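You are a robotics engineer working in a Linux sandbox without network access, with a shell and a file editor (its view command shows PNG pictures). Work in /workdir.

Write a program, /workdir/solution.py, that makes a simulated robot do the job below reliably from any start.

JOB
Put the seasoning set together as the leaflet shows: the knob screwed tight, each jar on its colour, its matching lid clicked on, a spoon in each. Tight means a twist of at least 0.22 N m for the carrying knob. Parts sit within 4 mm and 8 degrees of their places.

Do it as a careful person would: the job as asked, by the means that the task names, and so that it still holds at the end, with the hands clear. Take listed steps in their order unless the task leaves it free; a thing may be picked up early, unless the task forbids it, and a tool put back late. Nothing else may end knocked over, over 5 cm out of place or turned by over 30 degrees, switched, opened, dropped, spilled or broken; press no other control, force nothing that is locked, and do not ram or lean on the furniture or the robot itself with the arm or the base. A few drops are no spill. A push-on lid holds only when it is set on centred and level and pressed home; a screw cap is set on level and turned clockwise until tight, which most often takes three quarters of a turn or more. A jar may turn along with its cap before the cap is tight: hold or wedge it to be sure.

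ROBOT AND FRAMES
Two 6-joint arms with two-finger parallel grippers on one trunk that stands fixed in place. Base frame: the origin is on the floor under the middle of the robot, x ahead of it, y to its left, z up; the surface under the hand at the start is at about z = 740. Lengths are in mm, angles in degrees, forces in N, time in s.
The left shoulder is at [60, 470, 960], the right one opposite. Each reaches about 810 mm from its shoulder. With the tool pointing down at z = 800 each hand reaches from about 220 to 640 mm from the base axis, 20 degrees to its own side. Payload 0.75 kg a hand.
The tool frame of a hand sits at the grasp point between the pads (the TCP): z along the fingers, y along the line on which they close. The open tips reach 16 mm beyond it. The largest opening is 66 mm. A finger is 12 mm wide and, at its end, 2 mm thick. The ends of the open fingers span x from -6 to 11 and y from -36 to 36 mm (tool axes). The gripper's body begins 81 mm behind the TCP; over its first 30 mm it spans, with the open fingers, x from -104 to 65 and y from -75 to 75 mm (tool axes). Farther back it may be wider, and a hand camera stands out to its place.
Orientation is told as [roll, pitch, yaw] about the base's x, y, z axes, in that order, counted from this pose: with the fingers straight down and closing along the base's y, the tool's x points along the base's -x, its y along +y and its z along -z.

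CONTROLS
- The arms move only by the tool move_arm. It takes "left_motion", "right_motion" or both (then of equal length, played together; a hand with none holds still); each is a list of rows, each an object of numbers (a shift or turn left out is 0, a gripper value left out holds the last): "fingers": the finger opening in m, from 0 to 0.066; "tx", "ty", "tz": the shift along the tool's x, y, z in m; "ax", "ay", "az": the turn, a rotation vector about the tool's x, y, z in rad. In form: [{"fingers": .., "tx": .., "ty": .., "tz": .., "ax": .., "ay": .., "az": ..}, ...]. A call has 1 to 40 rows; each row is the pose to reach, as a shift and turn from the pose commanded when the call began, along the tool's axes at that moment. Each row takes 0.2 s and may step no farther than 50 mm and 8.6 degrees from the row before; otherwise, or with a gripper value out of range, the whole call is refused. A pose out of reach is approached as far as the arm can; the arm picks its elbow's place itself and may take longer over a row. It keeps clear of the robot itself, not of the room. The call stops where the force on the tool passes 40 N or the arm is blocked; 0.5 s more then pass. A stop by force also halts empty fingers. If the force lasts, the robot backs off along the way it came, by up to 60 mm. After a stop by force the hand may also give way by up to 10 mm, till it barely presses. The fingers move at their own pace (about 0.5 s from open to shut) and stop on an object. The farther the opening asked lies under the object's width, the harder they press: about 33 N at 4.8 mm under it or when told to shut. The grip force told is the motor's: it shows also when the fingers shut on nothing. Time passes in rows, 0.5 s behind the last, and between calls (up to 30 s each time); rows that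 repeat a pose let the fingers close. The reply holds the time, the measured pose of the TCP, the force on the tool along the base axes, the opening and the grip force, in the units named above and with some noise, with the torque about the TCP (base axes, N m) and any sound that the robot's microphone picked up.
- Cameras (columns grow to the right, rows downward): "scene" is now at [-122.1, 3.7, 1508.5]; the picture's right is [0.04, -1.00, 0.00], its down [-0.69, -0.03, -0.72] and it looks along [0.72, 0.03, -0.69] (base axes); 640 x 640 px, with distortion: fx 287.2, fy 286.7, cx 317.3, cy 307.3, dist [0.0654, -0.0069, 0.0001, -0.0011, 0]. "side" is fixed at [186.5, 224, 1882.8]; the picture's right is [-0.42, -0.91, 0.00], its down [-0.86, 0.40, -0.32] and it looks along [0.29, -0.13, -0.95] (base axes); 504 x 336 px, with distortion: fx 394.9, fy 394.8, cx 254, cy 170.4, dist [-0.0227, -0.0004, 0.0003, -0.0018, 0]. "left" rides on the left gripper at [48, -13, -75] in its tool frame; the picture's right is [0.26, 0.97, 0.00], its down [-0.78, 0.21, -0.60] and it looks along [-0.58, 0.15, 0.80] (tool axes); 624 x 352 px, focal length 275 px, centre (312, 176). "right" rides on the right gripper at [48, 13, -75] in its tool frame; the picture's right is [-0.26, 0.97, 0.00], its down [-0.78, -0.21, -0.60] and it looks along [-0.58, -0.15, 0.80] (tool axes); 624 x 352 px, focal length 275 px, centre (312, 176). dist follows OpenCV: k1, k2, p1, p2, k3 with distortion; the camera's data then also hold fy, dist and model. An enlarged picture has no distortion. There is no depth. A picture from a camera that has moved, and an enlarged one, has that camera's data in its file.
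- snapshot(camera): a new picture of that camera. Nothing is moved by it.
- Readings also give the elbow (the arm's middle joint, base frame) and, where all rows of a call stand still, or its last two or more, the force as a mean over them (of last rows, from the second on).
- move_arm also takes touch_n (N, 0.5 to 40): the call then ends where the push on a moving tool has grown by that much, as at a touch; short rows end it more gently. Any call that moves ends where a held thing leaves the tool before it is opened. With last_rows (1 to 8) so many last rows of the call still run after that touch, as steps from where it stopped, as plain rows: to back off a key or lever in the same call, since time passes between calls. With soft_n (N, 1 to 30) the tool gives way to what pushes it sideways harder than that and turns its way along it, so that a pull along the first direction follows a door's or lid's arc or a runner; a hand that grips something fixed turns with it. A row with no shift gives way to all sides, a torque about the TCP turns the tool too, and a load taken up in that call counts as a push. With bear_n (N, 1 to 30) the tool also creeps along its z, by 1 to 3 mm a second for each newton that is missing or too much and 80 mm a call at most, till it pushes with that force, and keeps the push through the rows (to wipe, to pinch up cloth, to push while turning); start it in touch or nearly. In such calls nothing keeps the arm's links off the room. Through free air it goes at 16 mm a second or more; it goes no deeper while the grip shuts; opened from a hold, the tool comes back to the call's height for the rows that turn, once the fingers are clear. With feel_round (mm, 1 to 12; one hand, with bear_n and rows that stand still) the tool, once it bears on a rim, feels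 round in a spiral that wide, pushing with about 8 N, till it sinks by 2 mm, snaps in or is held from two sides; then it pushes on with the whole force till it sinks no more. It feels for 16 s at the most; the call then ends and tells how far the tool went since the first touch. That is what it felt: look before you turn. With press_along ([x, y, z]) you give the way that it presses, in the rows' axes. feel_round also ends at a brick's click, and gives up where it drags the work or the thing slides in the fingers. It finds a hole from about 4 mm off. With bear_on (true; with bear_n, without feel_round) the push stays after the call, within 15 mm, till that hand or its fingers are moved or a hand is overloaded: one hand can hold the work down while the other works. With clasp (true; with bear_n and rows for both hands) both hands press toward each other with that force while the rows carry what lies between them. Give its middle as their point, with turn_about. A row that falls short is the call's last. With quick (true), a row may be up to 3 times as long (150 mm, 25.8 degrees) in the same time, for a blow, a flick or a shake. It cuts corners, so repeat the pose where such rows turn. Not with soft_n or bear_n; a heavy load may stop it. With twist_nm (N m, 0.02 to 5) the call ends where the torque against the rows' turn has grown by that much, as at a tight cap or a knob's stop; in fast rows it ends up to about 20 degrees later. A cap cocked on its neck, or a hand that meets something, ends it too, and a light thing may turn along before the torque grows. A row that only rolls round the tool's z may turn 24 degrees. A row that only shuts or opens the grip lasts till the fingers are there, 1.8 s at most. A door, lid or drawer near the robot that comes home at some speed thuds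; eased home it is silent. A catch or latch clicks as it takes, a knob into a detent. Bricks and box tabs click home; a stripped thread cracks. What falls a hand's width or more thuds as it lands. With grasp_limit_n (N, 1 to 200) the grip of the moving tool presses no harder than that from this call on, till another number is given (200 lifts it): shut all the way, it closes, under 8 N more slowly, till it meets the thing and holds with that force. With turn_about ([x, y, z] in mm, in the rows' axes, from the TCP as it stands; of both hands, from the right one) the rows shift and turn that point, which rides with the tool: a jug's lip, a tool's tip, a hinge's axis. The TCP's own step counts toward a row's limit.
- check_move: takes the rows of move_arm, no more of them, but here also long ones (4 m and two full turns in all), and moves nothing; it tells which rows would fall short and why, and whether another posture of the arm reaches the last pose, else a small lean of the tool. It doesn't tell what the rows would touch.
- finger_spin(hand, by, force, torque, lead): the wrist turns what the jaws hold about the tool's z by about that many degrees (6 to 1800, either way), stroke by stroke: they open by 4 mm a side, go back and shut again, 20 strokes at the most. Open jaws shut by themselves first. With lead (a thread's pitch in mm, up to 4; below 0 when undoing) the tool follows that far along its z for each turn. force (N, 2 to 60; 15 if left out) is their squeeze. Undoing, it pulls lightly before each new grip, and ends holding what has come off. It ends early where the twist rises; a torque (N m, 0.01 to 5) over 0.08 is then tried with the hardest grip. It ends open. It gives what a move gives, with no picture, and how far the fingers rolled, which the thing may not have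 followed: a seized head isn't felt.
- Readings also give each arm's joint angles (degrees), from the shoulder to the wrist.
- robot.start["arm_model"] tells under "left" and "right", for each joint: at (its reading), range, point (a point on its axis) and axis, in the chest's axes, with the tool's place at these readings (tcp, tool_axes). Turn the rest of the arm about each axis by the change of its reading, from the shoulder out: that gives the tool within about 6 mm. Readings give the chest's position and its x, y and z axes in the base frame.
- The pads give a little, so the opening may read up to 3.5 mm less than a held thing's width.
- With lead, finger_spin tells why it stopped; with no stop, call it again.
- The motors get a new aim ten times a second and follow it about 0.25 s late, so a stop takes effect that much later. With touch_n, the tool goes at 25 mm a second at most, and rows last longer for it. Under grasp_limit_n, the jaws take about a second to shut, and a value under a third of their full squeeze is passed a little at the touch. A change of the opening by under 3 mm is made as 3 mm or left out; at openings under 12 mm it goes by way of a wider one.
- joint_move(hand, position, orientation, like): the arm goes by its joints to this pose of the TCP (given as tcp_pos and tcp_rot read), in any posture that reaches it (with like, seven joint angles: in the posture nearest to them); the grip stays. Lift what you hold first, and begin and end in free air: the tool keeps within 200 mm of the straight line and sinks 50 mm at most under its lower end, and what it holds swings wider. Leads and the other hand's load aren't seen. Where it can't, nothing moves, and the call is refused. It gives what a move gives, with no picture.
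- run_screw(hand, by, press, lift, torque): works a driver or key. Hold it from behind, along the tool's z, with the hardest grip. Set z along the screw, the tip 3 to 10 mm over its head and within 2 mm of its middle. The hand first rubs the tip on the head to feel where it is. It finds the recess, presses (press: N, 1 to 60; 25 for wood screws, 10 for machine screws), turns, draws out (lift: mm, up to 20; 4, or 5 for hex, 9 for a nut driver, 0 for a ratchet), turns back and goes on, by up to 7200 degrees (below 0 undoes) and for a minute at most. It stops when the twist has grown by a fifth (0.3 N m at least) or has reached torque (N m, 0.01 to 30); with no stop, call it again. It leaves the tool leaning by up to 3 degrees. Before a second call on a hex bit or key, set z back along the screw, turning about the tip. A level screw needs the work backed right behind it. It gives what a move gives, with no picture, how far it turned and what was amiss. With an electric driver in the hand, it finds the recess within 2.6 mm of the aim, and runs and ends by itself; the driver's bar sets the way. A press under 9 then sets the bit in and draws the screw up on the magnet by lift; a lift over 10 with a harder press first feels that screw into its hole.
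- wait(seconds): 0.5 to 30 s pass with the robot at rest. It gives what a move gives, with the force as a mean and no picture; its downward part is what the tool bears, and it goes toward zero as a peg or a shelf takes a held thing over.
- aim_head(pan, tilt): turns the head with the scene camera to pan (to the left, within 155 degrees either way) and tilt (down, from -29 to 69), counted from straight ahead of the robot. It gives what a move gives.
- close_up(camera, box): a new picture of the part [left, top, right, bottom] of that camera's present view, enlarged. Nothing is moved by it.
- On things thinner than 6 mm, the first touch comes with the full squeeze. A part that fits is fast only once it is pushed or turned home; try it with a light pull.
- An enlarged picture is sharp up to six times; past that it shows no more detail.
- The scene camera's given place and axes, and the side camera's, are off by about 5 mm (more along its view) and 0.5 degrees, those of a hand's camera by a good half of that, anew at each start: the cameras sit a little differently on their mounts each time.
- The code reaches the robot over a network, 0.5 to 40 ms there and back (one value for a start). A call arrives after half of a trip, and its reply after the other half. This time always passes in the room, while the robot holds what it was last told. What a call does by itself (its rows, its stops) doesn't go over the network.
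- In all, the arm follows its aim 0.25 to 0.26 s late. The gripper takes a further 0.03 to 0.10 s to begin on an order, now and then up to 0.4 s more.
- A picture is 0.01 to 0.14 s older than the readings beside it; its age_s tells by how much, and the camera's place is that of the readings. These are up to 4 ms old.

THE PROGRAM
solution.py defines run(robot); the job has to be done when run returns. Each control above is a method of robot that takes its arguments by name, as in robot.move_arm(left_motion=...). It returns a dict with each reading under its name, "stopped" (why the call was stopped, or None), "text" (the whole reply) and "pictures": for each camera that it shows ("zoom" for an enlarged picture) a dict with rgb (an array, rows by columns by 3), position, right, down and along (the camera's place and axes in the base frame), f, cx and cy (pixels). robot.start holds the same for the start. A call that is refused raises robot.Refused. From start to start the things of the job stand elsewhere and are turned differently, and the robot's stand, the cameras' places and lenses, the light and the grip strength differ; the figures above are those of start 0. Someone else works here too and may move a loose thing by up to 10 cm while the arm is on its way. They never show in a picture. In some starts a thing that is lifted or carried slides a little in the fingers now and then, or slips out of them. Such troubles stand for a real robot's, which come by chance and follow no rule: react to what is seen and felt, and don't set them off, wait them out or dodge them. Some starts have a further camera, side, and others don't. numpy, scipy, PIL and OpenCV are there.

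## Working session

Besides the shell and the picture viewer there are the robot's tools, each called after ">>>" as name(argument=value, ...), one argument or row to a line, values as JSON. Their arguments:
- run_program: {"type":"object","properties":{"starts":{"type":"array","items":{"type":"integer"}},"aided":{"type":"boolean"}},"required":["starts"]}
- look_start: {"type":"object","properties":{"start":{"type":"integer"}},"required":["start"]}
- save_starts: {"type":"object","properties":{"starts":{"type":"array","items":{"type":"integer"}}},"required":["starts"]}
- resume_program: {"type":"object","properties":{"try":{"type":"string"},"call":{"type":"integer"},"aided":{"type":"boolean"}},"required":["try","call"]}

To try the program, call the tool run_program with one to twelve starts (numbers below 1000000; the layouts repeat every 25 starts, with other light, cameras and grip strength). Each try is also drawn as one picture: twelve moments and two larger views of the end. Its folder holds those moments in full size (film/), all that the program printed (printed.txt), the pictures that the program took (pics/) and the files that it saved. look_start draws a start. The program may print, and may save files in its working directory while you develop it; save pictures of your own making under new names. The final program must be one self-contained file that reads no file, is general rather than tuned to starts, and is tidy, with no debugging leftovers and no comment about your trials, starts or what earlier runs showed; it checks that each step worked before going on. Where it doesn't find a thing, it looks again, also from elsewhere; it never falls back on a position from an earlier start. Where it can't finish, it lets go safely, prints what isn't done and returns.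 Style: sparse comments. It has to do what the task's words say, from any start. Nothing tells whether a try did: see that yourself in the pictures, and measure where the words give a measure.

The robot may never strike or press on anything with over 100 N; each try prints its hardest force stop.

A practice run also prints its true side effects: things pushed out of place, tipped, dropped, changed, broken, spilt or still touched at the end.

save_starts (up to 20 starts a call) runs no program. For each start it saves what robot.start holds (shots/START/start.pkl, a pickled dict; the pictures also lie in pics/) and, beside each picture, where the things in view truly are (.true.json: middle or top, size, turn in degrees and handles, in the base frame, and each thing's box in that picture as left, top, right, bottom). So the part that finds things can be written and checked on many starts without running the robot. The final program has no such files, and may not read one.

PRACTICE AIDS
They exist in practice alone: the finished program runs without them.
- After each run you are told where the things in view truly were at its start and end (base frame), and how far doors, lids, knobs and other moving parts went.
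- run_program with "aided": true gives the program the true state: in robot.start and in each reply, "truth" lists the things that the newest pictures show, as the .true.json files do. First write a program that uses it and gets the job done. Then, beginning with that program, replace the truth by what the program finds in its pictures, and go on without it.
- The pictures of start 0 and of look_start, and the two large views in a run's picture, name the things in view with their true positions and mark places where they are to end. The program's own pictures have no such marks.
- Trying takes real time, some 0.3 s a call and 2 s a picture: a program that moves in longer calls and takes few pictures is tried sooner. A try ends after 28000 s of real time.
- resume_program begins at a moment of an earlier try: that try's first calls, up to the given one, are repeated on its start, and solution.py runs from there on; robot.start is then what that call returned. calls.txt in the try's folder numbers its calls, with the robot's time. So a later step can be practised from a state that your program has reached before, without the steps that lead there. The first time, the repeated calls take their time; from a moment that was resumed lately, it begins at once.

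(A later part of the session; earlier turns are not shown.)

>>> run_program(
  starts=[25,26,27,30,34,37],
  aided=true,
)

```text
start 25: the program ran to its end; ended at 427 s after 256 calls; force stops 0; side effects: none; picture: runs/033_start25/film.png
truly, at the start (base frame, mm): seasoning stand base middle [511.0, -15.0, 815.0], turned -89.0 degrees; short spacer middle [308.0, -146.0, 751.0], turned -127.0 degrees; jar guard middle [517.0, 187.0, 754.0], turned -4.0 degrees; long spacer middle [343.0, -75.0, 775.0], turned 94.0 degrees; red spoon jar middle [432.0, -365.0, 775.0], turned 132.0 degrees; stopper spoon middle [562.0, 540.0, 755.0], turned -12.0 degrees; yellow spoon jar middle [343.0, 2.0, 775.0], turned 177.0 degrees; stopper spoon middle [420.0, 459.0, 756.0], turned 104.0 degrees; green spoon jar middle [684.0, -83.0, 775.0], turned -24.0 degrees; stopper spoon middle [633.0, 348.0, 756.0], turned -24.0 degrees; blue spoon jar middle [622.0, -203.0, 775.0], turned -167.0 degrees; stopper spoon middle [675.0, 295.0, 755.0], turned -111.0 degrees; carrying knob middle [375.0, 78.0, 756.0], turned -19.0 degrees; red jar lid middle [525.0, -177.0, 747.0], turned 104.0 degrees; yellow jar lid middle [331.0, -387.0, 747.0], turned -106.0 degrees; green jar lid middle [637.0, -342.0, 747.0], turned 119.0 degrees
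truly, at the end (base frame, mm): seasoning stand base middle [401.0, -103.0, 815.0], turned -88.0 degrees; short spacer middle [349.0, -244.0, 753.0], turned -119.0 degrees; jar guard middle [517.0, 187.0, 754.0], turned -4.0 degrees; long spacer middle [593.0, -424.0, 775.0], turned 33.0 degrees; red spoon jar middle [432.0, -365.0, 775.0], turned 132.0 degrees; stopper spoon middle [562.0, 540.0, 755.0], turned -12.0 degrees; yellow spoon jar middle [530.0, -376.0, 775.0], turned 131.0 degrees; stopper spoon middle [420.0, 459.0, 756.0], turned 104.0 degrees; green spoon jar middle [684.0, -83.0, 775.0], turned -24.0 degrees; stopper spoon middle [633.0, 348.0, 756.0], turned -24.0 degrees; blue spoon jar middle [622.0, -203.0, 775.0], turned -167.0 degrees; stopper spoon middle [675.0, 295.0, 755.0], turned -111.0 degrees; carrying knob middle [375.0, 78.0, 756.0], turned -19.0 degrees; red jar lid middle [506.0, -281.0, 747.0], turned 119.0 degrees; yellow jar lid middle [331.0, -387.0, 747.0], turned -106.0 degrees; green jar lid middle [637.0, -342.0, 747.0], turned 119.0 degrees
[122] STOP stopped in row 8 (right hand): the held thing left the tool; the commanded pose is now the
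Trouble with moving the stand: the right arm did not get through: stopped in row 8 (right hand): the held thing left the tool; the commanded pose is now the measured one.
  [123] Trouble with short spacer: the short spacer is not where it seemed to be.
  [177] Trouble with short spacer: the short spacer is not where it seemed to be.
  [190] Trouble with short spacer: the short spacer is not where it seemed to be.
  [203] Trouble with short spacer: the short spacer is not where it seemed to be.
  [216] Trouble with short spacer: the short spacer is not where it seemed to be.
  [229] Trouble with short spacer: the short spacer is not where it seemed to be.
  [242] Trouble with short spacer: the short spacer is not where it seemed to be.
['short spacer', 'guard', 'long spacer', 'knob', 'red jar', 'yellow jar', 'green jar', 'blue jar', 'red lid', 'yellow lid', 'green lid', 'blue lid', 'spoon in the red jar', 'spoon in the yellow jar', 'spoon in the green jar', 'spoon in the blue jar'] real 495

start 26: the program ran to its end; ended at 1269 s after 783 calls; force stops 0; side effects: none; picture: runs/033_start26/film.png
truly, at the start (base frame, mm): seasoning stand base middle [535.0, -48.0, 815.0], turned 21.0 degrees; short spacer middle [395.0, 107.0, 751.0], turned 85.0 degrees; jar guard middle [535.0, 181.0, 754.0], turned 86.0 degrees; long spacer middle [652.0, 329.0, 775.0], turned 82.0 degrees; red spoon jar middle [587.0, -206.0, 775.0], turned -98.0 degrees; stopper spoon middle [366.0, 26.0, 755.0], turned -153.0 degrees; yellow spoon jar middle [334.0, -173.0, 775.0], turned -168.0 degrees; stopper spoon middle [368.0, 199.0, 756.0], turned -20.0 degrees; green spoon jar middle [443.0, -207.0, 775.0], turned 65.0 degrees; stopper spoon middle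 [518.0, 380.0, 756.0], turned 23.0 degrees; blue spoon jar middle [351.0, -62.0, 775.0], turned 97.0 degrees; stopper spoon middle [413.0, 238.0, 755.0], turned -168.0 degrees; carrying knob middle [300.0, 5.0, 756.0], turned 178.0 degrees; red jar lid middle [382.0, -333.0, 747.0], turned 36.0 degrees; yellow jar lid middle [289.0, -450.0, 747.0], turned 9.0 degrees; green jar lid middle [427.0, -417.0, 747.0], turned 97.0 degrees
truly, at the end (base frame, mm): seasoning stand base middle [345.0, -130.0, 815.0], turned 14.0 degrees; short spacer middle [346.0, -130.0, 769.0], turned 74.0 degrees; jar guard middle [346.0, -130.0, 794.0], turned 12.0 degrees; long spacer middle [346.0, -130.0, 843.0], turned -11.0 degrees; red spoon jar middle [314.0, -180.0, 788.0], turned -75.0 degrees; stopper spoon middle [294.0, -97.0, 813.0], turned -5.0 degrees; yellow spoon jar middle [397.0, -162.0, 788.0], turned -86.0 degrees; stopper spoon middle [313.0, -180.0, 813.0], turned 7.0 degrees; green spoon jar middle [378.0, -77.0, 788.0], turned -71.0 degrees; stopper spoon middle [397.0, -161.0, 813.0], turned -16.0 degrees; blue spoon jar middle [294.0, -97.0, 788.0], turned 51.0 degrees; stopper spoon middle [378.0, -77.0, 813.0], turned -64.0 degrees; carrying knob middle [345.0, -130.0, 894.0], turned 107.0 degrees; red jar lid middle [314.0, -180.0, 821.0], turned 28.0 degrees; yellow jar lid middle [397.0, -162.0, 821.0], turned 23.0 degrees; green jar lid middle [378.0, -77.0, 821.0], turned 95.0 degrees
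done real 1116

start 27: the program ran to its end; ended at 1237 s after 789 calls; force stops 0; side effects: none; picture: runs/033_start27/film.png
truly, at the start (base frame, mm): seasoning stand base middle [524.0, 28.0, 815.0], turned 85.0 degrees; short spacer middle [359.0, 131.0, 751.0], turned 134.0 degrees; jar guard middle [474.0, 301.0, 754.0], turned -90.0 degrees; long spacer middle [617.0, 330.0, 775.0], turned -145.0 degrees; red spoon jar middle [519.0, -160.0, 775.0], turned -54.0 degrees; stopper spoon middle [373.0, 441.0, 786.0], turned 121.0 degrees; yellow spoon jar middle [362.0, -178.0, 775.0], turned -22.0 degrees; stopper spoon middle [364.0, 489.0, 755.0], turned -170.0 degrees; green spoon jar middle [631.0, -276.0, 775.0], turned -104.0 degrees; stopper spoon middle [551.0, 171.0, 755.0], turned -10.0 degrees; blue spoon jar middle [361.0, -346.0, 775.0], turned -176.0 degrees; stopper spoon middle [353.0, 377.0, 755.0], turned 83.0 degrees; carrying knob middle [294.0, 130.0, 756.0], turned -174.0 degrees; red jar lid middle [292.0, -2.0, 747.0], turned 179.0 degrees; yellow jar lid middle [481.0, -313.0, 747.0], turned -86.0 degrees; green jar lid middle [387.0, -82.0, 747.0], turned -103.0 degrees
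truly, at the end (base frame, mm): seasoning stand base middle [370.0, -127.0, 815.0], turned 5.0 degrees; short spacer middle [371.0, -127.0, 769.0], turned -169.0 degrees; jar guard middle [371.0, -128.0, 794.0], turned 94.0 degrees; long spacer middle [371.0, -128.0, 843.0], turned 135.0 degrees; red spoon jar middle [332.0, -174.0, 788.0], turned -26.0 degrees; stopper spoon middle [410.0, -82.0, 813.0], turned 175.0 degrees; yellow spoon jar middle [416.0, -166.0, 788.0], turned 52.0 degrees; stopper spoon middle [417.0, -167.0, 813.0], turned 2.0 degrees; green spoon jar middle [411.0, -81.0, 788.0], turned 67.0 degrees; stopper spoon middle [324.0, -89.0, 813.0], turned -14.0 degrees; blue spoon jar middle [325.0, -88.0, 788.0], turned 165.0 degrees; stopper spoon middle [331.0, -175.0, 813.0], turned -22.0 degrees; carrying knob middle [370.0, -127.0, 894.0], turned 161.0 degrees; red jar lid middle [332.0, -174.0, 821.0], turned 163.0 degrees; yellow jar lid middle [416.0, -166.0, 821.0], turned -95.0 degrees; green jar lid middle [411.0, -81.0, 821.0], turned -44.0 degrees
Trouble with blue jar: the blue jar is not where it was.
  [454] Trouble with spoon in the green jar: the spoon cannot be taken where it is.
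  [683] done real 1101

start 30: the program ran to its end; ended at 1205 s after 931 calls; force stops 0; side effects: cruet long is still touched; picture: runs/033_start30/film.png
truly, at the start (base frame, mm): seasoning stand base middle [563.0, -4.0, 815.0], turned 79.0 degrees; short spacer middle [338.0, 98.0, 751.0], turned 155.0 degrees; jar guard middle [507.0, 207.0, 754.0], turned -85.0 degrees; long spacer middle [314.0, 43.0, 775.0], turned -92.0 degrees; red spoon jar middle [532.0, -231.0, 775.0], turned 6.0 degrees; stopper spoon middle [420.0, 446.0, 755.0], turned 20.0 degrees; yellow spoon jar middle [517.0, -368.0, 775.0], turned 143.0 degrees; stopper spoon middle [659.0, 155.0, 756.0], turned -90.0 degrees; green spoon jar middle [687.0, -253.0, 775.0], turned -3.0 degrees; stopper spoon middle [460.0, 504.0, 755.0], turned 137.0 degrees; blue spoon jar middle [693.0, -174.0, 775.0], turned 129.0 degrees; stopper spoon middle [684.0, 343.0, 755.0], turned -63.0 degrees; carrying knob middle [312.0, -45.0, 756.0], turned -23.0 degrees; red jar lid middle [408.0, 35.0, 747.0], turned -123.0 degrees; yellow jar lid middle [348.0, -365.0, 747.0], turned -114.0 degrees; green jar lid middle [411.0, -119.0, 747.0], turned -176.0 degrees
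truly, at the end (base frame, mm): seasoning stand base middle [203.0, -237.0, 785.0], turned 86.0 degrees; short spacer middle [222.0, -237.0, 743.0], turned -162.0 degrees; jar guard middle [212.0, -237.0, 766.0], turned -95.0 degrees; long spacer middle [193.0, -237.0, 811.0], turned -25.0 degrees; red spoon jar middle [532.0, -231.0, 775.0], turned 6.0 degrees; stopper spoon middle [420.0, 446.0, 755.0], turned 20.0 degrees; yellow spoon jar middle [517.0, -368.0, 775.0], turned 143.0 degrees; stopper spoon middle [659.0, 155.0, 756.0], turned -90.0 degrees; green spoon jar middle [687.0, -253.0, 775.0], turned -3.0 degrees; stopper spoon middle [460.0, 504.0, 755.0], turned 137.0 degrees; blue spoon jar middle [693.0, -174.0, 775.0], turned 129.0 degrees; stopper spoon middle [684.0, 343.0, 755.0], turned -63.0 degrees; carrying knob middle [171.0, -236.0, 857.0], turned -3.0 degrees; red jar lid middle [408.0, 35.0, 747.0], turned -123.0 degrees; yellow jar lid middle [348.0, -365.0, 747.0], turned -114.0 degrees; green jar lid middle [439.0, -319.0, 747.0], turned 126.0 degrees
Trouble with knob: the guard does not stay over the seats.
  [392] [455] STOP stopped in row 5 (right hand): the held thing left the tool; the commanded pose is now the
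[474] STOP stopped in row 3 (right hand): the held thing left the tool; the commanded pose is now the
Trouble with knob: the fingers missed the knob.
  [500] Trouble with knob: the fingers missed the knob.
  [562] FAR 711 right [67. 60. -7.] [  36.   29.   90.   -3.   60. -172.] 
Trouble with knob: the right arm did not get through: it fell short.
  [712] Trouble with knob: the fingers missed the knob.
  [774] [840] STOP stopped in row 4 (right hand): the held thing left the tool; the commanded pose is now the
Trouble with knob: the fingers missed the knob.
  [851] [916] STOP stopped in row 3 (right hand): the held thing left the tool; the commanded pose is now the
Trouble with knob: the fingers missed the knob.
['knob', 'red jar', 'yellow jar', 'green jar', 'blue jar', 'red lid', 'yellow lid', 'green lid', 'blue lid', 'spoon in the red jar', 'spoon in the yellow jar', 'spoon in the green jar', 'spoon in the blue jar'] real 1170

start 34: the program ran to its end; ended at 1368 s after 876 calls; force stops 0; side effects: none; picture: runs/033_start34/film.png
truly, at the start (base frame, mm): seasoning stand base middle [629.0, -101.0, 815.0], turned 100.0 degrees; short spacer middle [714.0, 218.0, 751.0], turned 146.0 degrees; jar guard middle [490.0, 129.0, 754.0], turned -179.0 degrees; long spacer middle [492.0, -26.0, 775.0], turned 62.0 degrees; red spoon jar middle [589.0, -426.0, 775.0], turned -19.0 degrees; stopper spoon middle [352.0, 357.0, 755.0], turned -155.0 degrees; yellow spoon jar middle [403.0, -72.0, 775.0], turned 20.0 degrees; green spoon jar middle [568.0, -312.0, 775.0], turned 104.0 degrees; stopper spoon middle [297.0, 151.0, 755.0], turned 21.0 degrees; blue spoon jar middle [418.0, -187.0, 775.0], turned -91.0 degrees; stopper spoon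 middle [730.0, 367.0, 755.0], turned 141.0 degrees; carrying knob middle [352.0, 269.0, 756.0], turned -29.0 degrees; red jar lid middle [398.0, -455.0, 747.0], turned -102.0 degrees; yellow jar lid middle [498.0, -474.0, 747.0], turned 53.0 degrees; green jar lid middle [335.0, -194.0, 747.0], turned -85.0 degrees; blue jar lid middle [432.0, -338.0, 747.0], turned 19.0 degrees
truly, at the end (base frame, mm): seasoning stand base middle [385.0, -116.0, 815.0], turned -153.0 degrees; short spacer middle [385.0, -117.0, 769.0], turned 21.0 degrees; jar guard middle [386.0, -116.0, 794.0], turned 118.0 degrees; long spacer middle [385.0, -117.0, 843.0], turned 97.0 degrees; red spoon jar middle [403.0, -58.0, 788.0], turned -97.0 degrees; stopper spoon middle [404.0, -57.0, 813.0], turned -24.0 degrees; yellow spoon jar middle [327.0, -98.0, 788.0], turned -37.0 degrees; stopper spoon middle [367.0, -175.0, 813.0], turned -32.0 degrees; green spoon jar middle [367.0, -175.0, 788.0], turned 146.0 degrees; stopper spoon middle [327.0, -98.0, 813.0], turned 43.0 degrees; blue spoon jar middle [442.0, -134.0, 788.0], turned 11.0 degrees; stopper spoon middle [441.0, -135.0, 813.0], turned 31.0 degrees; carrying knob middle [385.0, -116.0, 894.0], turned 164.0 degrees; red jar lid middle [403.0, -58.0, 821.0], turned 22.0 degrees; yellow jar lid middle [327.0, -98.0, 821.0], turned 65.0 degrees; green jar lid middle [367.0, -175.0, 821.0], turned -149.0 degrees
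Trouble with knob: the knob is not where it was.
  [269] Trouble with spoon in the green jar: the spoon cannot be taken where it is.
  [743] Trouble with spoon in the green jar: there is no good way to take the spoon.
  [773] done real 1225

start 37: the program ran to its end; ended at 1434 s after 911 calls; force stops 0; side effects: none; picture: runs/033_start37/film.png
truly, at the start (base frame, mm): seasoning stand base middle [567.0, -78.0, 815.0], turned -100.0 degrees; short spacer middle [358.0, 165.0, 748.0], turned 89.0 degrees; jar guard middle [493.0, 126.0, 754.0], turned -89.0 degrees; long spacer middle [638.0, 137.0, 775.0], turned -12.0 degrees; red spoon jar middle [346.0, -216.0, 775.0], turned -58.0 degrees; stopper spoon middle [593.0, 307.0, 756.0], turned -169.0 degrees; yellow spoon jar middle [522.0, -224.0, 775.0], turned 111.0 degrees; stopper spoon middle [307.0, 233.0, 755.0], turned 35.0 degrees; green spoon jar middle [444.0, -328.0, 775.0], turned 65.0 degrees; stopper spoon middle [415.0, 322.0, 756.0], turned 90.0 degrees; blue spoon jar middle [628.0, -287.0, 775.0], turned -151.0 degrees; stopper spoon middle [325.0, 344.0, 755.0], turned 62.0 degrees; carrying knob middle [395.0, -114.0, 756.0], turned -171.0 degrees; red jar lid middle [472.0, -491.0, 747.0], turned 0.0 degrees; yellow jar lid middle [252.0, -97.0, 747.0], turned -61.0 degrees; green jar lid middle [532.0, -399.0, 747.0], turned -80.0 degrees
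truly, at the end (base frame, mm): seasoning stand base middle [373.0, -117.0, 815.0], turned -117.0 degrees; short spacer middle [373.0, -117.0, 769.0], turned 106.0 degrees; jar guard middle [373.0, -117.0, 794.0], turned -118.0 degrees; long spacer middle [373.0, -117.0, 843.0], turned -45.0 degrees; red spoon jar middle [354.0, -59.0, 788.0], turned -43.0 degrees; stopper spoon middle [431.0, -98.0, 813.0], turned -71.0 degrees; yellow spoon jar middle [316.0, -134.0, 788.0], turned 121.0 degrees; stopper spoon middle [317.0, -135.0, 813.0], turned 53.0 degrees; green spoon jar middle [392.0, -175.0, 788.0], turned 127.0 degrees; stopper spoon middle [392.0, -175.0, 813.0], turned 21.0 degrees; blue spoon jar middle [431.0, -98.0, 788.0], turned -18.0 degrees; stopper spoon middle [355.0, -60.0, 813.0], turned 94.0 degrees; carrying knob middle [373.0, -117.0, 894.0], turned -117.0 degrees; red jar lid middle [354.0, -59.0, 821.0], turned 108.0 degrees; yellow jar lid middle [316.0, -134.0, 821.0], turned -51.0 degrees; green jar lid middle [392.0, -175.0, 821.0], turned 43.0 degrees
Trouble with finding the stand: the things do not look right from the right hand.
  [45] [478] STOP stopped in row 5 (right hand): the held thing left the tool; the commanded pose is now the
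Trouble with red jar: the right arm did not get through: stopped in row 5 (right hand): the held thing left the tool; the commanded pose is now the measured one.
  [479] done real 1326
```

```bash
cd /workdir; wc -l src/*; ls runs | tail -12; cat runs/033_start25/log.txt | tail -80
```

```text
   213 src/10_geom.py
   117 src/20_shapes.py
   279 src/30_vision.py
   119 src/35_search.py
   250 src/40_arm.py
    87 src/50_room.py
   296 src/60_eyes.py
   305 src/70_hands.py
   448 src/80_job.py
  2114 total
031_start37
032_start25
032_start26
032_start28
032_start29
032_start34
033_start25
033_start26
033_start27
033_start30
033_start34
033_start37
== finding_the_parts call 65 t=161.9 real=244 incalls=93
[65] station [ 400. -100.] ['red lid', 'yellow jar', 'long spacer', 'short spacer'] [-12.15 -12.32]
[65] relocate red lid right lid 0.2
[68] sight red lid 0.77 [-0.6  0.3 -0.2]
[70] sight red lid 0.82 [-0.1 -0.4 -0.3]
[73] gripped red lid 51.3 [0.6 0.2 0.3]
[75] hold red lid 0.93 [-0.3 -0.1  0.  -0.1  0.3  0. ]
[77] hold red lid 0.92 [-0. -0.  0. -0.  0.  0.]
[81] relocate yellow jar right jar 1.0
[83] sight yellow jar 0.72 [-1.1 -0.2 -0. ]
[85] sight yellow jar 0.69 [0.  0.1 0. ]
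[88] gripped yellow jar 51.0 [-0.2 -0.2  1.1]
[90] hold yellow jar 0.76 [ 0.5  0.1  1.9 -0.1 -0.   0. ]
[92] hold yellow jar 0.77 [-0.2  0.1  0.  -0.   0.2 -0. ]
[96] relocate long spacer right long spacer 1.5
[98] sight long spacer 0.79 [-0.6  0.4 -0.5]
[100] sight long spacer 0.86 [ 0.3  0.3 -0.7]
[103] gripped long spacer 16.5 [-0.   0.4  0.8]
[105] hold long spacer 0.85 [-0.5 -0.8  1.7 -0.6  0.6 -0. ]
[107] hold long spacer 0.9 [-0.1 -0.   0.1 -0.   0.2  0. ]
[111] relocate short spacer right short spacer 1.5
[114] sight short spacer 0.63 [ 0.   0.3 -0.2]
[116] sight short spacer 0.69 [ 0.2  0.2 -0.3]
[119] gripped short spacer 16.5 [0.3 1.3 1.4]
[121] hold short spacer 0.79 [ 0.5  0.3  1.5 -0.9  0.9  0. ]
[122] STOP stopped in row 8 (right hand): the held thing left the tool; the commanded pose is now the measured one
** FAILED Mishap('the right arm did not get through: stopped in row 8 (right hand): the held thing left the tool; the commanded pose is now the measured one')
** recover
== rec1 call 123 t=240.8 real=306 incalls=143
[132] station [ 400. -100.] [] [-12.14 -12.3 ]
[132] fetch stand ('right', 2.8, array([ 0.47,  0.36, -0.81]))
[134] sight stand 0.86 [ 0.4  0.2 -0.4]
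[136] sight stand 0.92 [-0.   0.  -0.5]
[139] gripped stand 7.5 [-0.2 -0.1  0.8]
   true stand [499. -26. -89.] est [499.8 -23.9]
[141] hold stand 0.94 [-0.5 -0.4  0.3 -0.1  0.2 -0.2]
   true stand [400. -98. -88.] est [400.7 -96. ]
[143] hold stand 0.95 [ 0. -0. -0. -0. -0. -0.]
== moving_the_stand call 157 t=272.9 real=342 incalls=169
   true stand [ 401. -103.  -88.] est [ 400.8 -101. ]
[173] found short spacer 0.69 [279. -76. 750.]
[177] examine short spacer 0.18 0.38 [260. -50. 784.] [-0.14 -0.63 -0.76]
[177] examine short spacer 0.17 0.38 [260. -50. 784.] [-0.14 -0.63 -0.76]
** FAILED Mishap('the short spacer is not where it seemed to be')
** recover
== rec2 call 177 t=312.6 real=376 incalls=192
[186] found short spacer 0.41 [ 225. -257.  749.]
[190] examine short spacer 0.13 0.14 [ 178. -225.  756.] [ 0.83 -0.56 -0.03]
[190] examine short spacer 0.12 0.14 [ 178. -225.  756.] [ 0.83 -0.56 -0.03]
** FAILED Mishap('the short spacer is not where it seemed to be')
** recover
== rec3 call 190 t=330.9 real=395 incalls=204
[199] found short spacer 0.35 [ 350. -244.  749.]
[203] examine short spacer 0.32 0.42 [ 352. -244.  749.] [ 0.31 -0.15  0.94]
[203] examine short spacer 0.27 0.42 [ 352. -244.  749.] [ 0.31 -0.15  0.94]
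** FAILED Mishap('the short spacer is not where it seemed to be')
** recover
== rec4 call 203 t=349.1 real=416 incalls=219
[212] found short spacer 0.4 [ 225. -458.  751.]
[216] examine short spacer 0.17 0.2 [ 190. -444.  765.] [ 0.6 -0.  -0.8]
[216] examine short spacer 0.4 0.2 [ 190. -444.  765.] [ 0.6 -0.  -0.8]
** FAILED Mishap('the short spacer is not where it seemed to be')
** recover
== rec5 call 216 t=365.6 real=434 incalls=231
[225] found short spacer 0.45 [ 226. -285.  749.]
[229] examine short spacer 0.36 0.27 [ 251. -335.  756.] [ 0.23  0.85 -0.48]
[229] examine short spacer 0.09 0.27 [ 251. -335.  756.] [ 0.23  0.85 -0.48]
** FAILED Mishap('the short spacer is not where it seemed to be')
** recover
== rec6 call 229 t=382.6 real=454 incalls=244
[238] found short spacer 0.33 [ 226. -422.  749.]
[242] examine short spacer 0.11 0.14 [ 185. -407.  758.] [-0.06  0.02  1.  ]
[242] examine short spacer 0.04 0.14 [ 185. -407.  758.] [-0.06  0.02  1.  ]
** FAILED Mishap('the short spacer is not where it seemed to be')
** recover
== rec7 call 242 t=400.0 real=472 incalls=256
[251] found short spacer 0.21 [757. 158. 748.]
[255] examine short spacer 0.54 0.31 [753. 155. 753.] [-0.02 -1.    0.04]
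[255] examine short spacer 0.16 0.31 [753. 155. 753.] [-0.02 -1.    0.04]
** FAILED Mishap('the short spacer is not where it seemed to be')
```

```bash
cd /workdir; cat src/80_job*
```

```text
# ---------------------------------------------------------------- the job

# How high each part ends on what carries it, and how far above that it meets its opening.
LEVELS = {'short spacer': (PLATE_TOP, 132.5), 'guard': (PLATE_TOP + 22, 110.5), 'long spacer': (PLATE_TOP + 50, 82.5),
          'knob': (PLATE_TOP + 120, 12.5), 'jar': (SEAT_FLOOR, 32.8), 'lid': (60.7, 9.3), 'spoon': (-41, 55)}
SIDES = np.arange(0, 360, 90)
TIGHT = 0.45


class Job(Hands):
    def __init__(self, robot):
        super().__init__(robot)
        self.stock = [Thing(kind) for kind in ('stand', 'rack', 'guard', 'peg board')]
        self.stock += [Thing(kind, None, colour) for kind in ('lid', 'jar') for colour in COLOURS]
        self.stock += [Thing(kind) for kind in ('knob', 'long spacer') + ('spoon',) * 4 + ('short spacer',)]
        self.parts = {thing.name: thing for thing in self.stock}
        self.spoons = [thing for thing in self.stock if thing.kind == 'spoon']
        self.stand, self.guard, self.seats = self.parts['stand'], self.parts['guard'], {}
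        self.gathered = self.stationed = self.tight = False

    def look_round(self):
        """Finds the things afresh, calibrates the arms on them and maps what else is in the way."""
        self.park(*self.arms)
        self.things, self.missing, self.head = [], list(self.stock), None
        for thing in self.stock:
            thing.doubtful = False
        view = self.overview()
        self.take_stock(view)
        if self.stand not in self.things:
            raise Mishap('the stand is nowhere to be seen')
        self.surface, self.clutter = map_table(view, [], self.things)
        for arm in self.arms:
            arm.adjust(np.zeros(6))
            self.calibrate_camera(arm)
        views = self.calibrate_arms(self.stand, view)
        marks = {thing: thing.pos for thing in self.things if thing.kind in ('stand', 'guard')}
        view = self.survey()
        if any(norm(thing.pos - place) > 7 for thing, place in marks.items()):
            raise Mishap('things were moved meanwhile')
        for each in views:
            self.take_stock(each, FOUND + 0.08)
        self.missing = [t for t in self.missing if t.kind not in ('rack', 'peg board')]
        self.surface, self.clutter = map_table(view, views, self.things)
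        self.read_seats(views + [view])

    def read_seats(self, views):
        """Tells which seat has which colour; what was seen before stands unless these views say otherwise."""
        disc = Shape().turned([(17, SEAT_FLOOR - 1), (17, SEAT_FLOOR + 1)]).core_and_halo()[0]
        shares = {(colour, seat): shown(views, colour, apply(self.stand.T, disc + (*seat, 0)))
                  + 0.08 * (self.seats.get(colour) == seat) for colour in COLOURS for seat in SEATS}
        order = max(itertools.permutations(SEATS), key=lambda seats: sum(map(shares.get, zip(COLOURS, seats))))
        self.seats = dict(zip(COLOURS, order))

    def gather(self):
        """Hunts for the parts that are hidden from the head, and looks closer at doubtful ones."""
        for _ in range(2):
            if self.missing:
                self.hunt(list(self.missing), self.survey(), all)
            unfound = len(self.missing)
            for thing in [t for t in self.things if t.doubtful and t.kind not in PERIODS]:
                with contextlib.suppress(Mishap):
                    self.examine(thing)
            if len(self.missing) == unfound:
                break
        self.gathered = True

    def in_the_way(self, station, margin=32):
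        loose = [t for t in self.things if t.kind not in PERIODS and t.parent is None]
        return [t for t in loose if np.abs(apply(inv(station) @ t.T, t.shape.cloud(7.0))[:, :2]).max(1).min()
                < 83 + min(margin, 17 if t.kind in ('spoon', 'short spacer') else 32)]

    def choose_station(self):
        """A place for the stand where the right hand reaches it from straight above, and the left one at a slant."""
        self.reserved = np.zeros(CELLS, bool)
        room = self.room([t for t in self.things if t.kind not in PERIODS] + [self.stand])
        plate = self.stand.shape.cloud(10.0)

        def cost(T):
            reach = (max(self.right.radial(T[:3, 3]) - 495, 0) / 14) ** 2 + (max(self.left.radial(T[:3, 3]) - 660, 0) / 18) ** 2
            spare = room[cells(apply(T, plate))].min()
            return reach + np.interp(spare, (0, 6, 15, 30), (100, 6, 1, 0)) + 0.7 * len(self.in_the_way(T))

        return min((flat(x, y, heading(np.array([x, y, 0]) - self.right.shoulder) + turn) for turn in (0, 22, 45, 67)
                    for x in range(320, 470, 10) for y in range(-200, -10, 10)), key=cost)

    def bring_stand(self):
        """Clears a place within good reach and moves the stand there."""
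        stand = self.stand
        if not self.holder(stand):
            self.locate(stand)
            self.station = self.choose_station()
        arm = min(self.arms, key=lambda a: max(a.radial(stand.pos), 730) + a.sign)
        pulled = shifted(stand.world, self.pull(arm, stand))
        self.reserved = np.any([np.abs(apply(inv(T), GRID)[..., :2]).max(-1) < 112 for T in (self.station, pulled)], 0)
        self.note('station', None, None, self.station[:2, 3], [t.name for t in self.in_the_way(self.station)], (pulled - stand.world)[:2, 3])
        for thing in dict.fromkeys(self.in_the_way(self.station) + self.in_the_way(pulled, 3)):
            self.relocate(thing, self.left if thing.kind == 'spoon' else self.right)
        poses = self.station @ flat(0, 0, SIDES, 0)
        goal = Goal(poses, np.zeros(4), shifted(poses, 40 * UP))
        self.set_down(self.fetch(stand, goal, [arm], TILTS, np.inf), goal)
        self.reserved = np.abs(apply(inv(self.station), GRID)[..., :2]).max(-1) < 112
        self.read_seats([self.survey()])
        self.stationed = True

    def watch(self, arm, point):
        """Brings the idle arm's camera to look at a point from the side."""
        poses, cost = self.viewpoints(arm, point, 270, (35, 45, 55, 65))
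        cameras = (poses @ arm.camera.T)[:, :3, 3]
        cost += 2 * np.abs(unit((point - cameras)[:, :2]) @ unit((point - arm.other.camera.pos)[:2])) - 3 * poses[:, 2, 2]
        if len(poses):
            self.travel(arm, poses[np.argmin(cost)], WIDE)
        return len(poses) > 0

    def built(self):
        return self.group(self.stand)

    def level_stand(self):
        """Lays the stand's model flat again, and tells how it may have moved."""
        self.stand.T = flat(*self.stand.pos[:2], heading(self.stand.T[:3, 0]))
        free = {self.stand: freedom((4, 4, 1.5), (0.25, 0.25, 1.5))}
        if self.guard.parent is self.stand:
            free[self.guard] = freedom((0.2, 0.2, 0.1), (0.2, 0.2, 1))
        return free

    def measure(self, arm, place, watched):
        """Measures the held thing and its place together, by one camera or both."""
        thing, other = arm.held, arm.other
        views, free = [arm.view()], {**self.level_stand(), thing: self.play(arm, 1.0)}
        if place.parent is not self.stand:
            free[place.parent] = freedom((0.6, 0.6, 0.2), (0.3, 0.3, 0))
        if watched:
            views.append(other.view(np.vstack([corners(self.stand), corners(thing)])))
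            free[other.tool] = freedom(3, 0.5)
        before = inv(place.world) @ thing.world  #!
        outlines, _ = fit([(v, bodies, 8) for v in views for bodies in (self.built(), [thing])], free, self.things)
        for v in views:  #!
            self.note('measure ' + thing.name, v, outlines, to_twist(inv(before) @ inv(place.world) @ thing.world))
        if min(support([o for o in outlines if (o.body is thing) == held]) for held in (True, False)) < 0.35:
            raise Mishap(f'the {thing.name} or the stand does not look as it should')

    def lower(self, arm, place, height, pace, aside=(0, 0, 0)):
        """Brings the held thing to that height over its place."""
        arm.move(shifted(backed(place.world, -height), aside) @ inv(arm.held.T), pace)

    def work_in(self, arm, place, height, play):
        """Moves a thing that rests on a rim about, till it is within that play of its height; tells whether it is."""
        thing = arm.held
        aim = backed(place.world, -height) @ inv(thing.T)
        if thing.kind == 'knob':
            paths = [aim @ thing.T @ flat(0, 0, 40 * eased(7), 0) @ inv(thing.T)]
        else:
            paths = [shifted(aim, rot(2, np.arange(k, k + 180, 22.5)) @ (1.2 + k / 240, 0, 0)) for k in range(0, 900, 180)]
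        for k, path in enumerate(paths):
            if arm.miss(thing.T[:3, 3])[2] < play and (k or thing.kind != 'knob'):
                break
            arm.follow(arm.ik(path))
            self.note('work', None, None, arm.miss(thing.T[:3, 3]).round(1))
        return arm.miss(thing.T[:3, 3])[2] < play

    def enter(self, arm, place, depth):
        """Lowers the held thing into the opening of its place; tries again where it catches."""
        thing, entry = arm.held, LEVELS[arm.held.kind][1]
        self.travel(arm, shifted(place.world, (entry + 28) * UP) @ inv(thing.T))
        self.check_hold(arm)
        watched = self.watch(arm.other, apply(place.world, (entry - 20) * UP))
        for aside in ((0, 0), (0, 0), (-2, 0), (2, 0), (0, 2), (0, -2)):
            aside = rot(2, arm.q[0]) @ (*aside, 0)
            self.measure(arm, place, watched)
            for height in (16, 10, 5):
                self.lower(arm, place, entry + height, 3, aside)
                self.note('stage', None, None, height, arm.miss(thing.T[:3, 3]).round(1))
                arm.trim(thing.T[:3, 3], 0.8 if height > 10 else 0.6)
                if height == 10:
                    self.measure(arm, place, watched)
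            self.lower(arm, place, entry - 9, 1.2, aside)
            self.note('in', None, None, arm.miss(thing.T[:3, 3]).round(1))
            if self.work_in(arm, Frame(shifted(place.world, aside)), entry - 9, 9 - depth):
                return
            arm.lift(37, 12)
        raise Mishap(f'the {thing.name} does not go in')

    def bring(self, thing, carrier, arms, tilts=STEEP, drops=(0,), depth=4):
        """Fetches a part and starts it into its place; returns the arm, the place and how far it may drop there."""
        level, entry = LEVELS[thing.kind]
        spot = rot(2, self.skew() / 2)[:2, :2] @ self.seats[thing.colour] if thing.kind == 'jar' else (0, 0)
        turn, drop = np.array(list(itertools.product(SIDES if thing is self.guard else TURNS, drops)), float).T
        places = flat(*spot, turn, level)
        poses = carrier.world @ places
        goal = Goal(shifted(poses, np.outer(drop, UP)), drop / 12, shifted(poses, (entry + 25) * UP))
        arm = self.fetch(thing, goal, arms, tilts)
        i = self.choose(arm, goal)
        place = Frame(places[i], carrier)
        self.enter(arm, place, depth)
        return arm, place, drop[i]

    def inspect(self, view, thing, shift=2.0, turn=2.0):
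        """Measures a part on the stand; tells how well each body then agrees with the picture."""
        last = thing.T  #!
        free = {**self.level_stand(), thing: thing.unturned(freedom(shift, (2, 2, turn)))}
        outlines, _ = fit([(view, self.built(), 6), (view, [thing], 2 * shift)], free, self.things)
        self.note('inspect ' + thing.name, view, outlines, to_twist(inv(last) @ thing.T))
        return {body: support([o for o in outlines if o.body is body]) for body in self.built()}

    def confirm(self, arm, thing, place):
        """Checks that the part sits in its place, from several sides if in doubt. If not, it counts as loose again."""
        for look in range(3):
            thing.T = place
            if look:
                self.look_at(arm, thing)
            seen = self.inspect(arm.view(), thing)[thing] > 0.42
            if seen and norm((thing.T - place)[:3, 3]) < 6.5 and angle_between(thing.T[:3, 2], UP) < 7:
                thing.T = pose(place[:3, 3], rot(2, heading(thing.T[:3, 0])))
                return
        if seen:
            thing.attach(None)
        else:
            self.lose(thing)
        raise Mishap(f'the {thing.name} is not in its place')

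    def leave(self, arm, place):
        thing = arm.held
        self.release(arm, place.parent)
        thing.T = place.T
        arm.lift(55)
        self.confirm(arm, thing, place.T)

    def thread(self, thing):
        """Slides a spacer or the guard down the post."""
        arms, tilts = (self.arms, TILTS) if thing is self.guard else ([self.right], STEEP + (36,))
        arm, place, drop = self.bring(thing, self.stand, arms, tilts, (0, 12, 24, 36, 48))
        self.lower(arm, place, drop + 10, 20)
        arm.trim(thing.T[:3, 3])
        self.lower(arm, place, drop - 1, 4)
        self.note('down', None, None, drop, arm.miss(thing.T[:3, 3]).round(1))
        self.leave(arm, place)

    def skew(self):
        return wrap(heading(self.guard.T[:3, 0]), 90)

    def measure_skew(self, arm):
        """Measures how the guard and the stand under it are turned, trying other turns where they look wrong."""
        view, stand, guard = arm.view(), self.stand, self.guard
        for part in (guard, stand):
            last, skew, results = stand.T, heading(guard.T[:3, 0]), []
            for turn in sorted(range(-42, 43, 7), key=abs):
                stand.T = last @ flat(0, 0, -turn * (part is stand), 0)
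                guard.T = flat(0, 0, skew + turn, LEVELS['guard'][0])
                results.append((self.inspect(view, guard, 0.5, 3)[part], stand.T, guard.T))
                if results[-1][0] > 0.68:
                    break
            score, stand.T, guard.T = max(results, key=lambda r: r[0])
            guard.T = flat(0, 0, heading(guard.T[:3, 0]), LEVELS['guard'][0])
            if score < 0.42:
                raise Mishap(f'the {part.name} does not look as it should')

    def square_guard(self):
        """Nudges the guard near a corner with shut fingers until its holes are over the seats."""
        arm, guard = self.right, self.guard
        for _ in range(4):
            if abs(self.skew()) < 1.2:
                return
            self.park(arm.other)
            way = np.sign(self.skew())
            beside, touch = (flat(0, 0, SIDES, 0) @ pose((x, -68 * way, 13), rot(2, 90 * way) @ TOOL_DOWN) for x in (96, 89))
            side = np.argmin(self.varied(self.rate(arm, guard.world @ beside, 0, self.relief([guard, self.stand]))))
            self.travel(arm, shifted(guard.world @ beside[side], 35 * UP), 0)
            self.measure_skew(arm)
            pivot, turn = guard.world, 0
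            for T in (beside[side], touch[side]):
                arm.trim()
                arm.move(pivot @ T, 8)
            for _ in range(5):
                skew = self.skew()
                if skew * way < 0.6:
                    break
                arm.follow(arm.ik(pivot @ flat(0, 0, turn - skew * eased(abs(skew) / 1.2), 0) @ touch[side]))
                turn, guard.T = turn - skew, guard.T @ flat(0, 0, -skew, 0)
                self.measure_skew(arm)
            arm.move(pivot @ flat(0, 0, turn, 0) @ beside[side], 8)
            arm.lift(50)
            self.measure_skew(arm)
        raise Mishap('the guard does not stay over the seats')

    def regrip_knob(self, knob):
        """Turns the open hand back and shuts it centred on the knob; tells how far the knob has yet to go."""
        arm = self.right

        def grasp():
            return np.r_[arm.ik(pose(apply(knob.world, (0, 0, 27)), TOOL_DOWN))[:5], -160]

        if not arm.synced or norm(arm.tool.pos - knob.middle) > 25:
            self.travel(arm, shifted(arm.fk(grasp()), 40 * UP), opening('knob', 0.6))
            arm.move(arm.fk(grasp()), 10)
        arm.roll(-160, 22)
        view = arm.view()
        outlines, _ = fit([(view, self.built(), 4)], {**self.level_stand(), knob: freedom((0.2, 0.2, 1.5), (0.3, 0.3, 0))}, self.things)
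        self.note('knob', view, outlines, knob.T[:3, 3].round(1), round(self.skew(), 1))
        arm.follow([grasp()])
        arm.trim()
        arm.follow([grasp()])
        arm.grip(0)
        arm.hold = 'knob'
        if not self.holds(arm):
            raise Mishap('the fingers missed the knob')
        return knob.T[2, 3] - LEVELS['knob'][0]

    def screw(self, knob):
        """Screws the knob down stroke by stroke, bearing on the stand so that it does not turn along."""
        arm, snug = self.right, False
        if knob.parent is not self.stand:
            self.square_guard()
            self.bring(knob, self.stand, [arm], (0,))
            self.release(arm, self.stand)
            knob.T = flat(0, 0, 0, knob.T[2, 3])
        for _ in range(14):
            left = self.regrip_knob(knob)
            arm.press(16 if left < 2 else 10)
            if snug:
                while arm.twist < TIGHT and arm.goal[5] < -80:
                    arm.roll(arm.goal[5] + 4, 3)
                snug = self.tight = arm.twist >= TIGHT
            else:
                snug = arm.roll(160, 9 if left < 2 else 14, twist_nm=0.15)
            self.note('stroke', None, None, round(left, 1), round(arm.twist, 2), round(arm.q[5]), round(heading(self.stand.T[:3, 0]), 1))
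            arm.load = 0
            arm.rest()
            arm.grip(opening('knob', 0.6))
            if self.tight:
                arm.lift(40)
                return self.confirm(arm, knob, flat(0, 0, 0, LEVELS['knob'][0]))
            if abs(self.skew()) > 2.2 and left < 3.2:
                self.square_guard()
        raise Mishap('the knob does not get tight')

    def seat(self, jar):
        arm, place, _ = self.bring(jar, self.stand, [self.right])
        self.lower(arm, place, 9, 4)
        self.lower(arm, place, -2, 2)
        self.note('down', None, None, arm.miss(jar.T[:3, 3]).round(1))
        self.leave(arm, place)

    def cap(self, lid):
        """Sets the lid on its jar and presses harder and harder until it is heard to snap."""
        arm = self.right
        arm.clicked = False
        _, place, _ = self.bring(lid, self.parts[lid.colour + ' jar'], [arm], depth=3)
        for force in (6, 11, 16, 21, 26):
            stopped = arm.press(force)
            self.note('press', None, None, force, arm.miss(lid.T[:3, 3]).round(1), self.robot.last['right_ft_force'], arm.clicked)
            if arm.clicked:
                return self.leave(arm, place)
            if stopped:
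                break
        arm.load = 0
        arm.rest()
        raise Mishap(f'the {lid.name} does not snap on')

    def add_spoon(self, lid):
        loose = self.locate(*[s for s in self.spoons if self.stand not in s.chain()])
        spoon = min(loose, key=lambda s: self.left.radial(s.pos))
        arm, place, _ = self.bring(spoon, lid, [self.right], TILTS)
        self.lower(arm, place, 12, 8)
        arm.trim(apply(spoon.T, 50 * UP))
        self.lower(arm, place, 0, 3)
        self.note('down', None, None, arm.miss(spoon.T[:3, 3]).round(1))
        self.leave(arm, place)

    def review(self):
        """Looks the finished set over once more."""
        self.park(self.left)
        for spoon in [t for t in self.built() if t.kind == 'spoon']:
            self.look_at(self.right, spoon)
            self.confirm(self.right, spoon, spoon.T)

    def steps(self):
        """What is left to do, in the leaflet's order."""
        built, lids = self.built(), [self.parts[colour + ' lid'] for colour in COLOURS]
        stack = [self.parts[name] for name in ('short spacer', 'guard', 'long spacer')]
        jars = [self.parts[colour + ' jar'] for colour in COLOURS]
        return ([('finding the stand', self.look_round)] * (not self.seats)
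                + [('finding the parts', self.gather)] * (not self.gathered)
                + [('moving the stand', self.bring_stand)] * (not self.stationed)
                + [(t.name, lambda t=t: self.thread(t)) for t in stack if t not in built]
                + [('knob', lambda: self.screw(self.parts['knob']))] * (not self.tight)
                + [(t.name, lambda t=t: self.seat(t)) for t in jars if t not in built]
                + [(t.name, lambda t=t: self.cap(t)) for t in lids if t not in built]
                + [(f'spoon in the {t.colour} jar', lambda t=t: self.add_spoon(t)) for t in lids if len(self.group(t)) < 2])

    def recover(self):
        """Frees the hands after a mishap and looks at how things stand."""
        for arm in self.arms:
            if arm.held and not self.holds(arm):
                self.lose(arm.held)
                arm.held = None
            arm.load = WEIGHTS.get(arm.hold, 0) if arm.held else 0
            if arm.hold and not arm.held and 2 < arm.width < GRIPS[arm.hold][2] + 5:
                arm.grip(opening(arm.hold, 0.6))
        for arm in self.arms:
            if not arm.held and norm(arm.tool.pos - arm.other.tool.pos) < 130 and arm.tool.pos[2] > TABLE + 200:
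                arm.move(self.stand_off(arm, arm.fk(arm.goal)), 20)
        for arm in self.arms:
            if arm.held:
                self.park(arm.other)
                goal = self.free_places(arm.held, arm, arm)
                if np.isfinite(goal.costs).any():
                    self.set_down(arm, goal)
        if self.seats:
            self.survey()
        far = self.right.radial(self.stand.pos) > 540 or self.left.radial(self.stand.pos) > 720
        if self.seats and far and self.parts['long spacer'] not in self.built():
            self.stationed = False

    def assemble(self):
        """Works through the steps, trying each again after mishaps; tells whether all were done."""
        failures, upset = collections.Counter(), False
        while max(failures.values(), default=0) < 7:
            name, step = (self.steps() + [('the last check', self.review)])[0]
            self.failures = failures[name]
            try:
                if upset:
                    self.recover()
                else:
                    step()
                    self.passed(name)  #!
                    if step == self.review:
                        return True
                upset = False
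            except Exception as mishap:
                self.failed(mishap)  #!
                print(f'Trouble with {name}: {mishap}.')
                failures[name] += 1
                upset = True
        return False

    def withdraw(self):
        """Puts down what is still held, and takes the hands away."""
        for _ in range(3):
            with contextlib.suppress(Mishap, self.robot.Refused):
                if any(arm.held for arm in self.arms):
                    self.recover()
                return self.park(*self.arms)


def run(robot):
    job = Job(robot)
    done = job.assemble()
    job.withdraw()
    print('The set is assembled.' if done else f'Not done: {", ".join(n for n, _ in job.steps()) or "the last check"}.')
```

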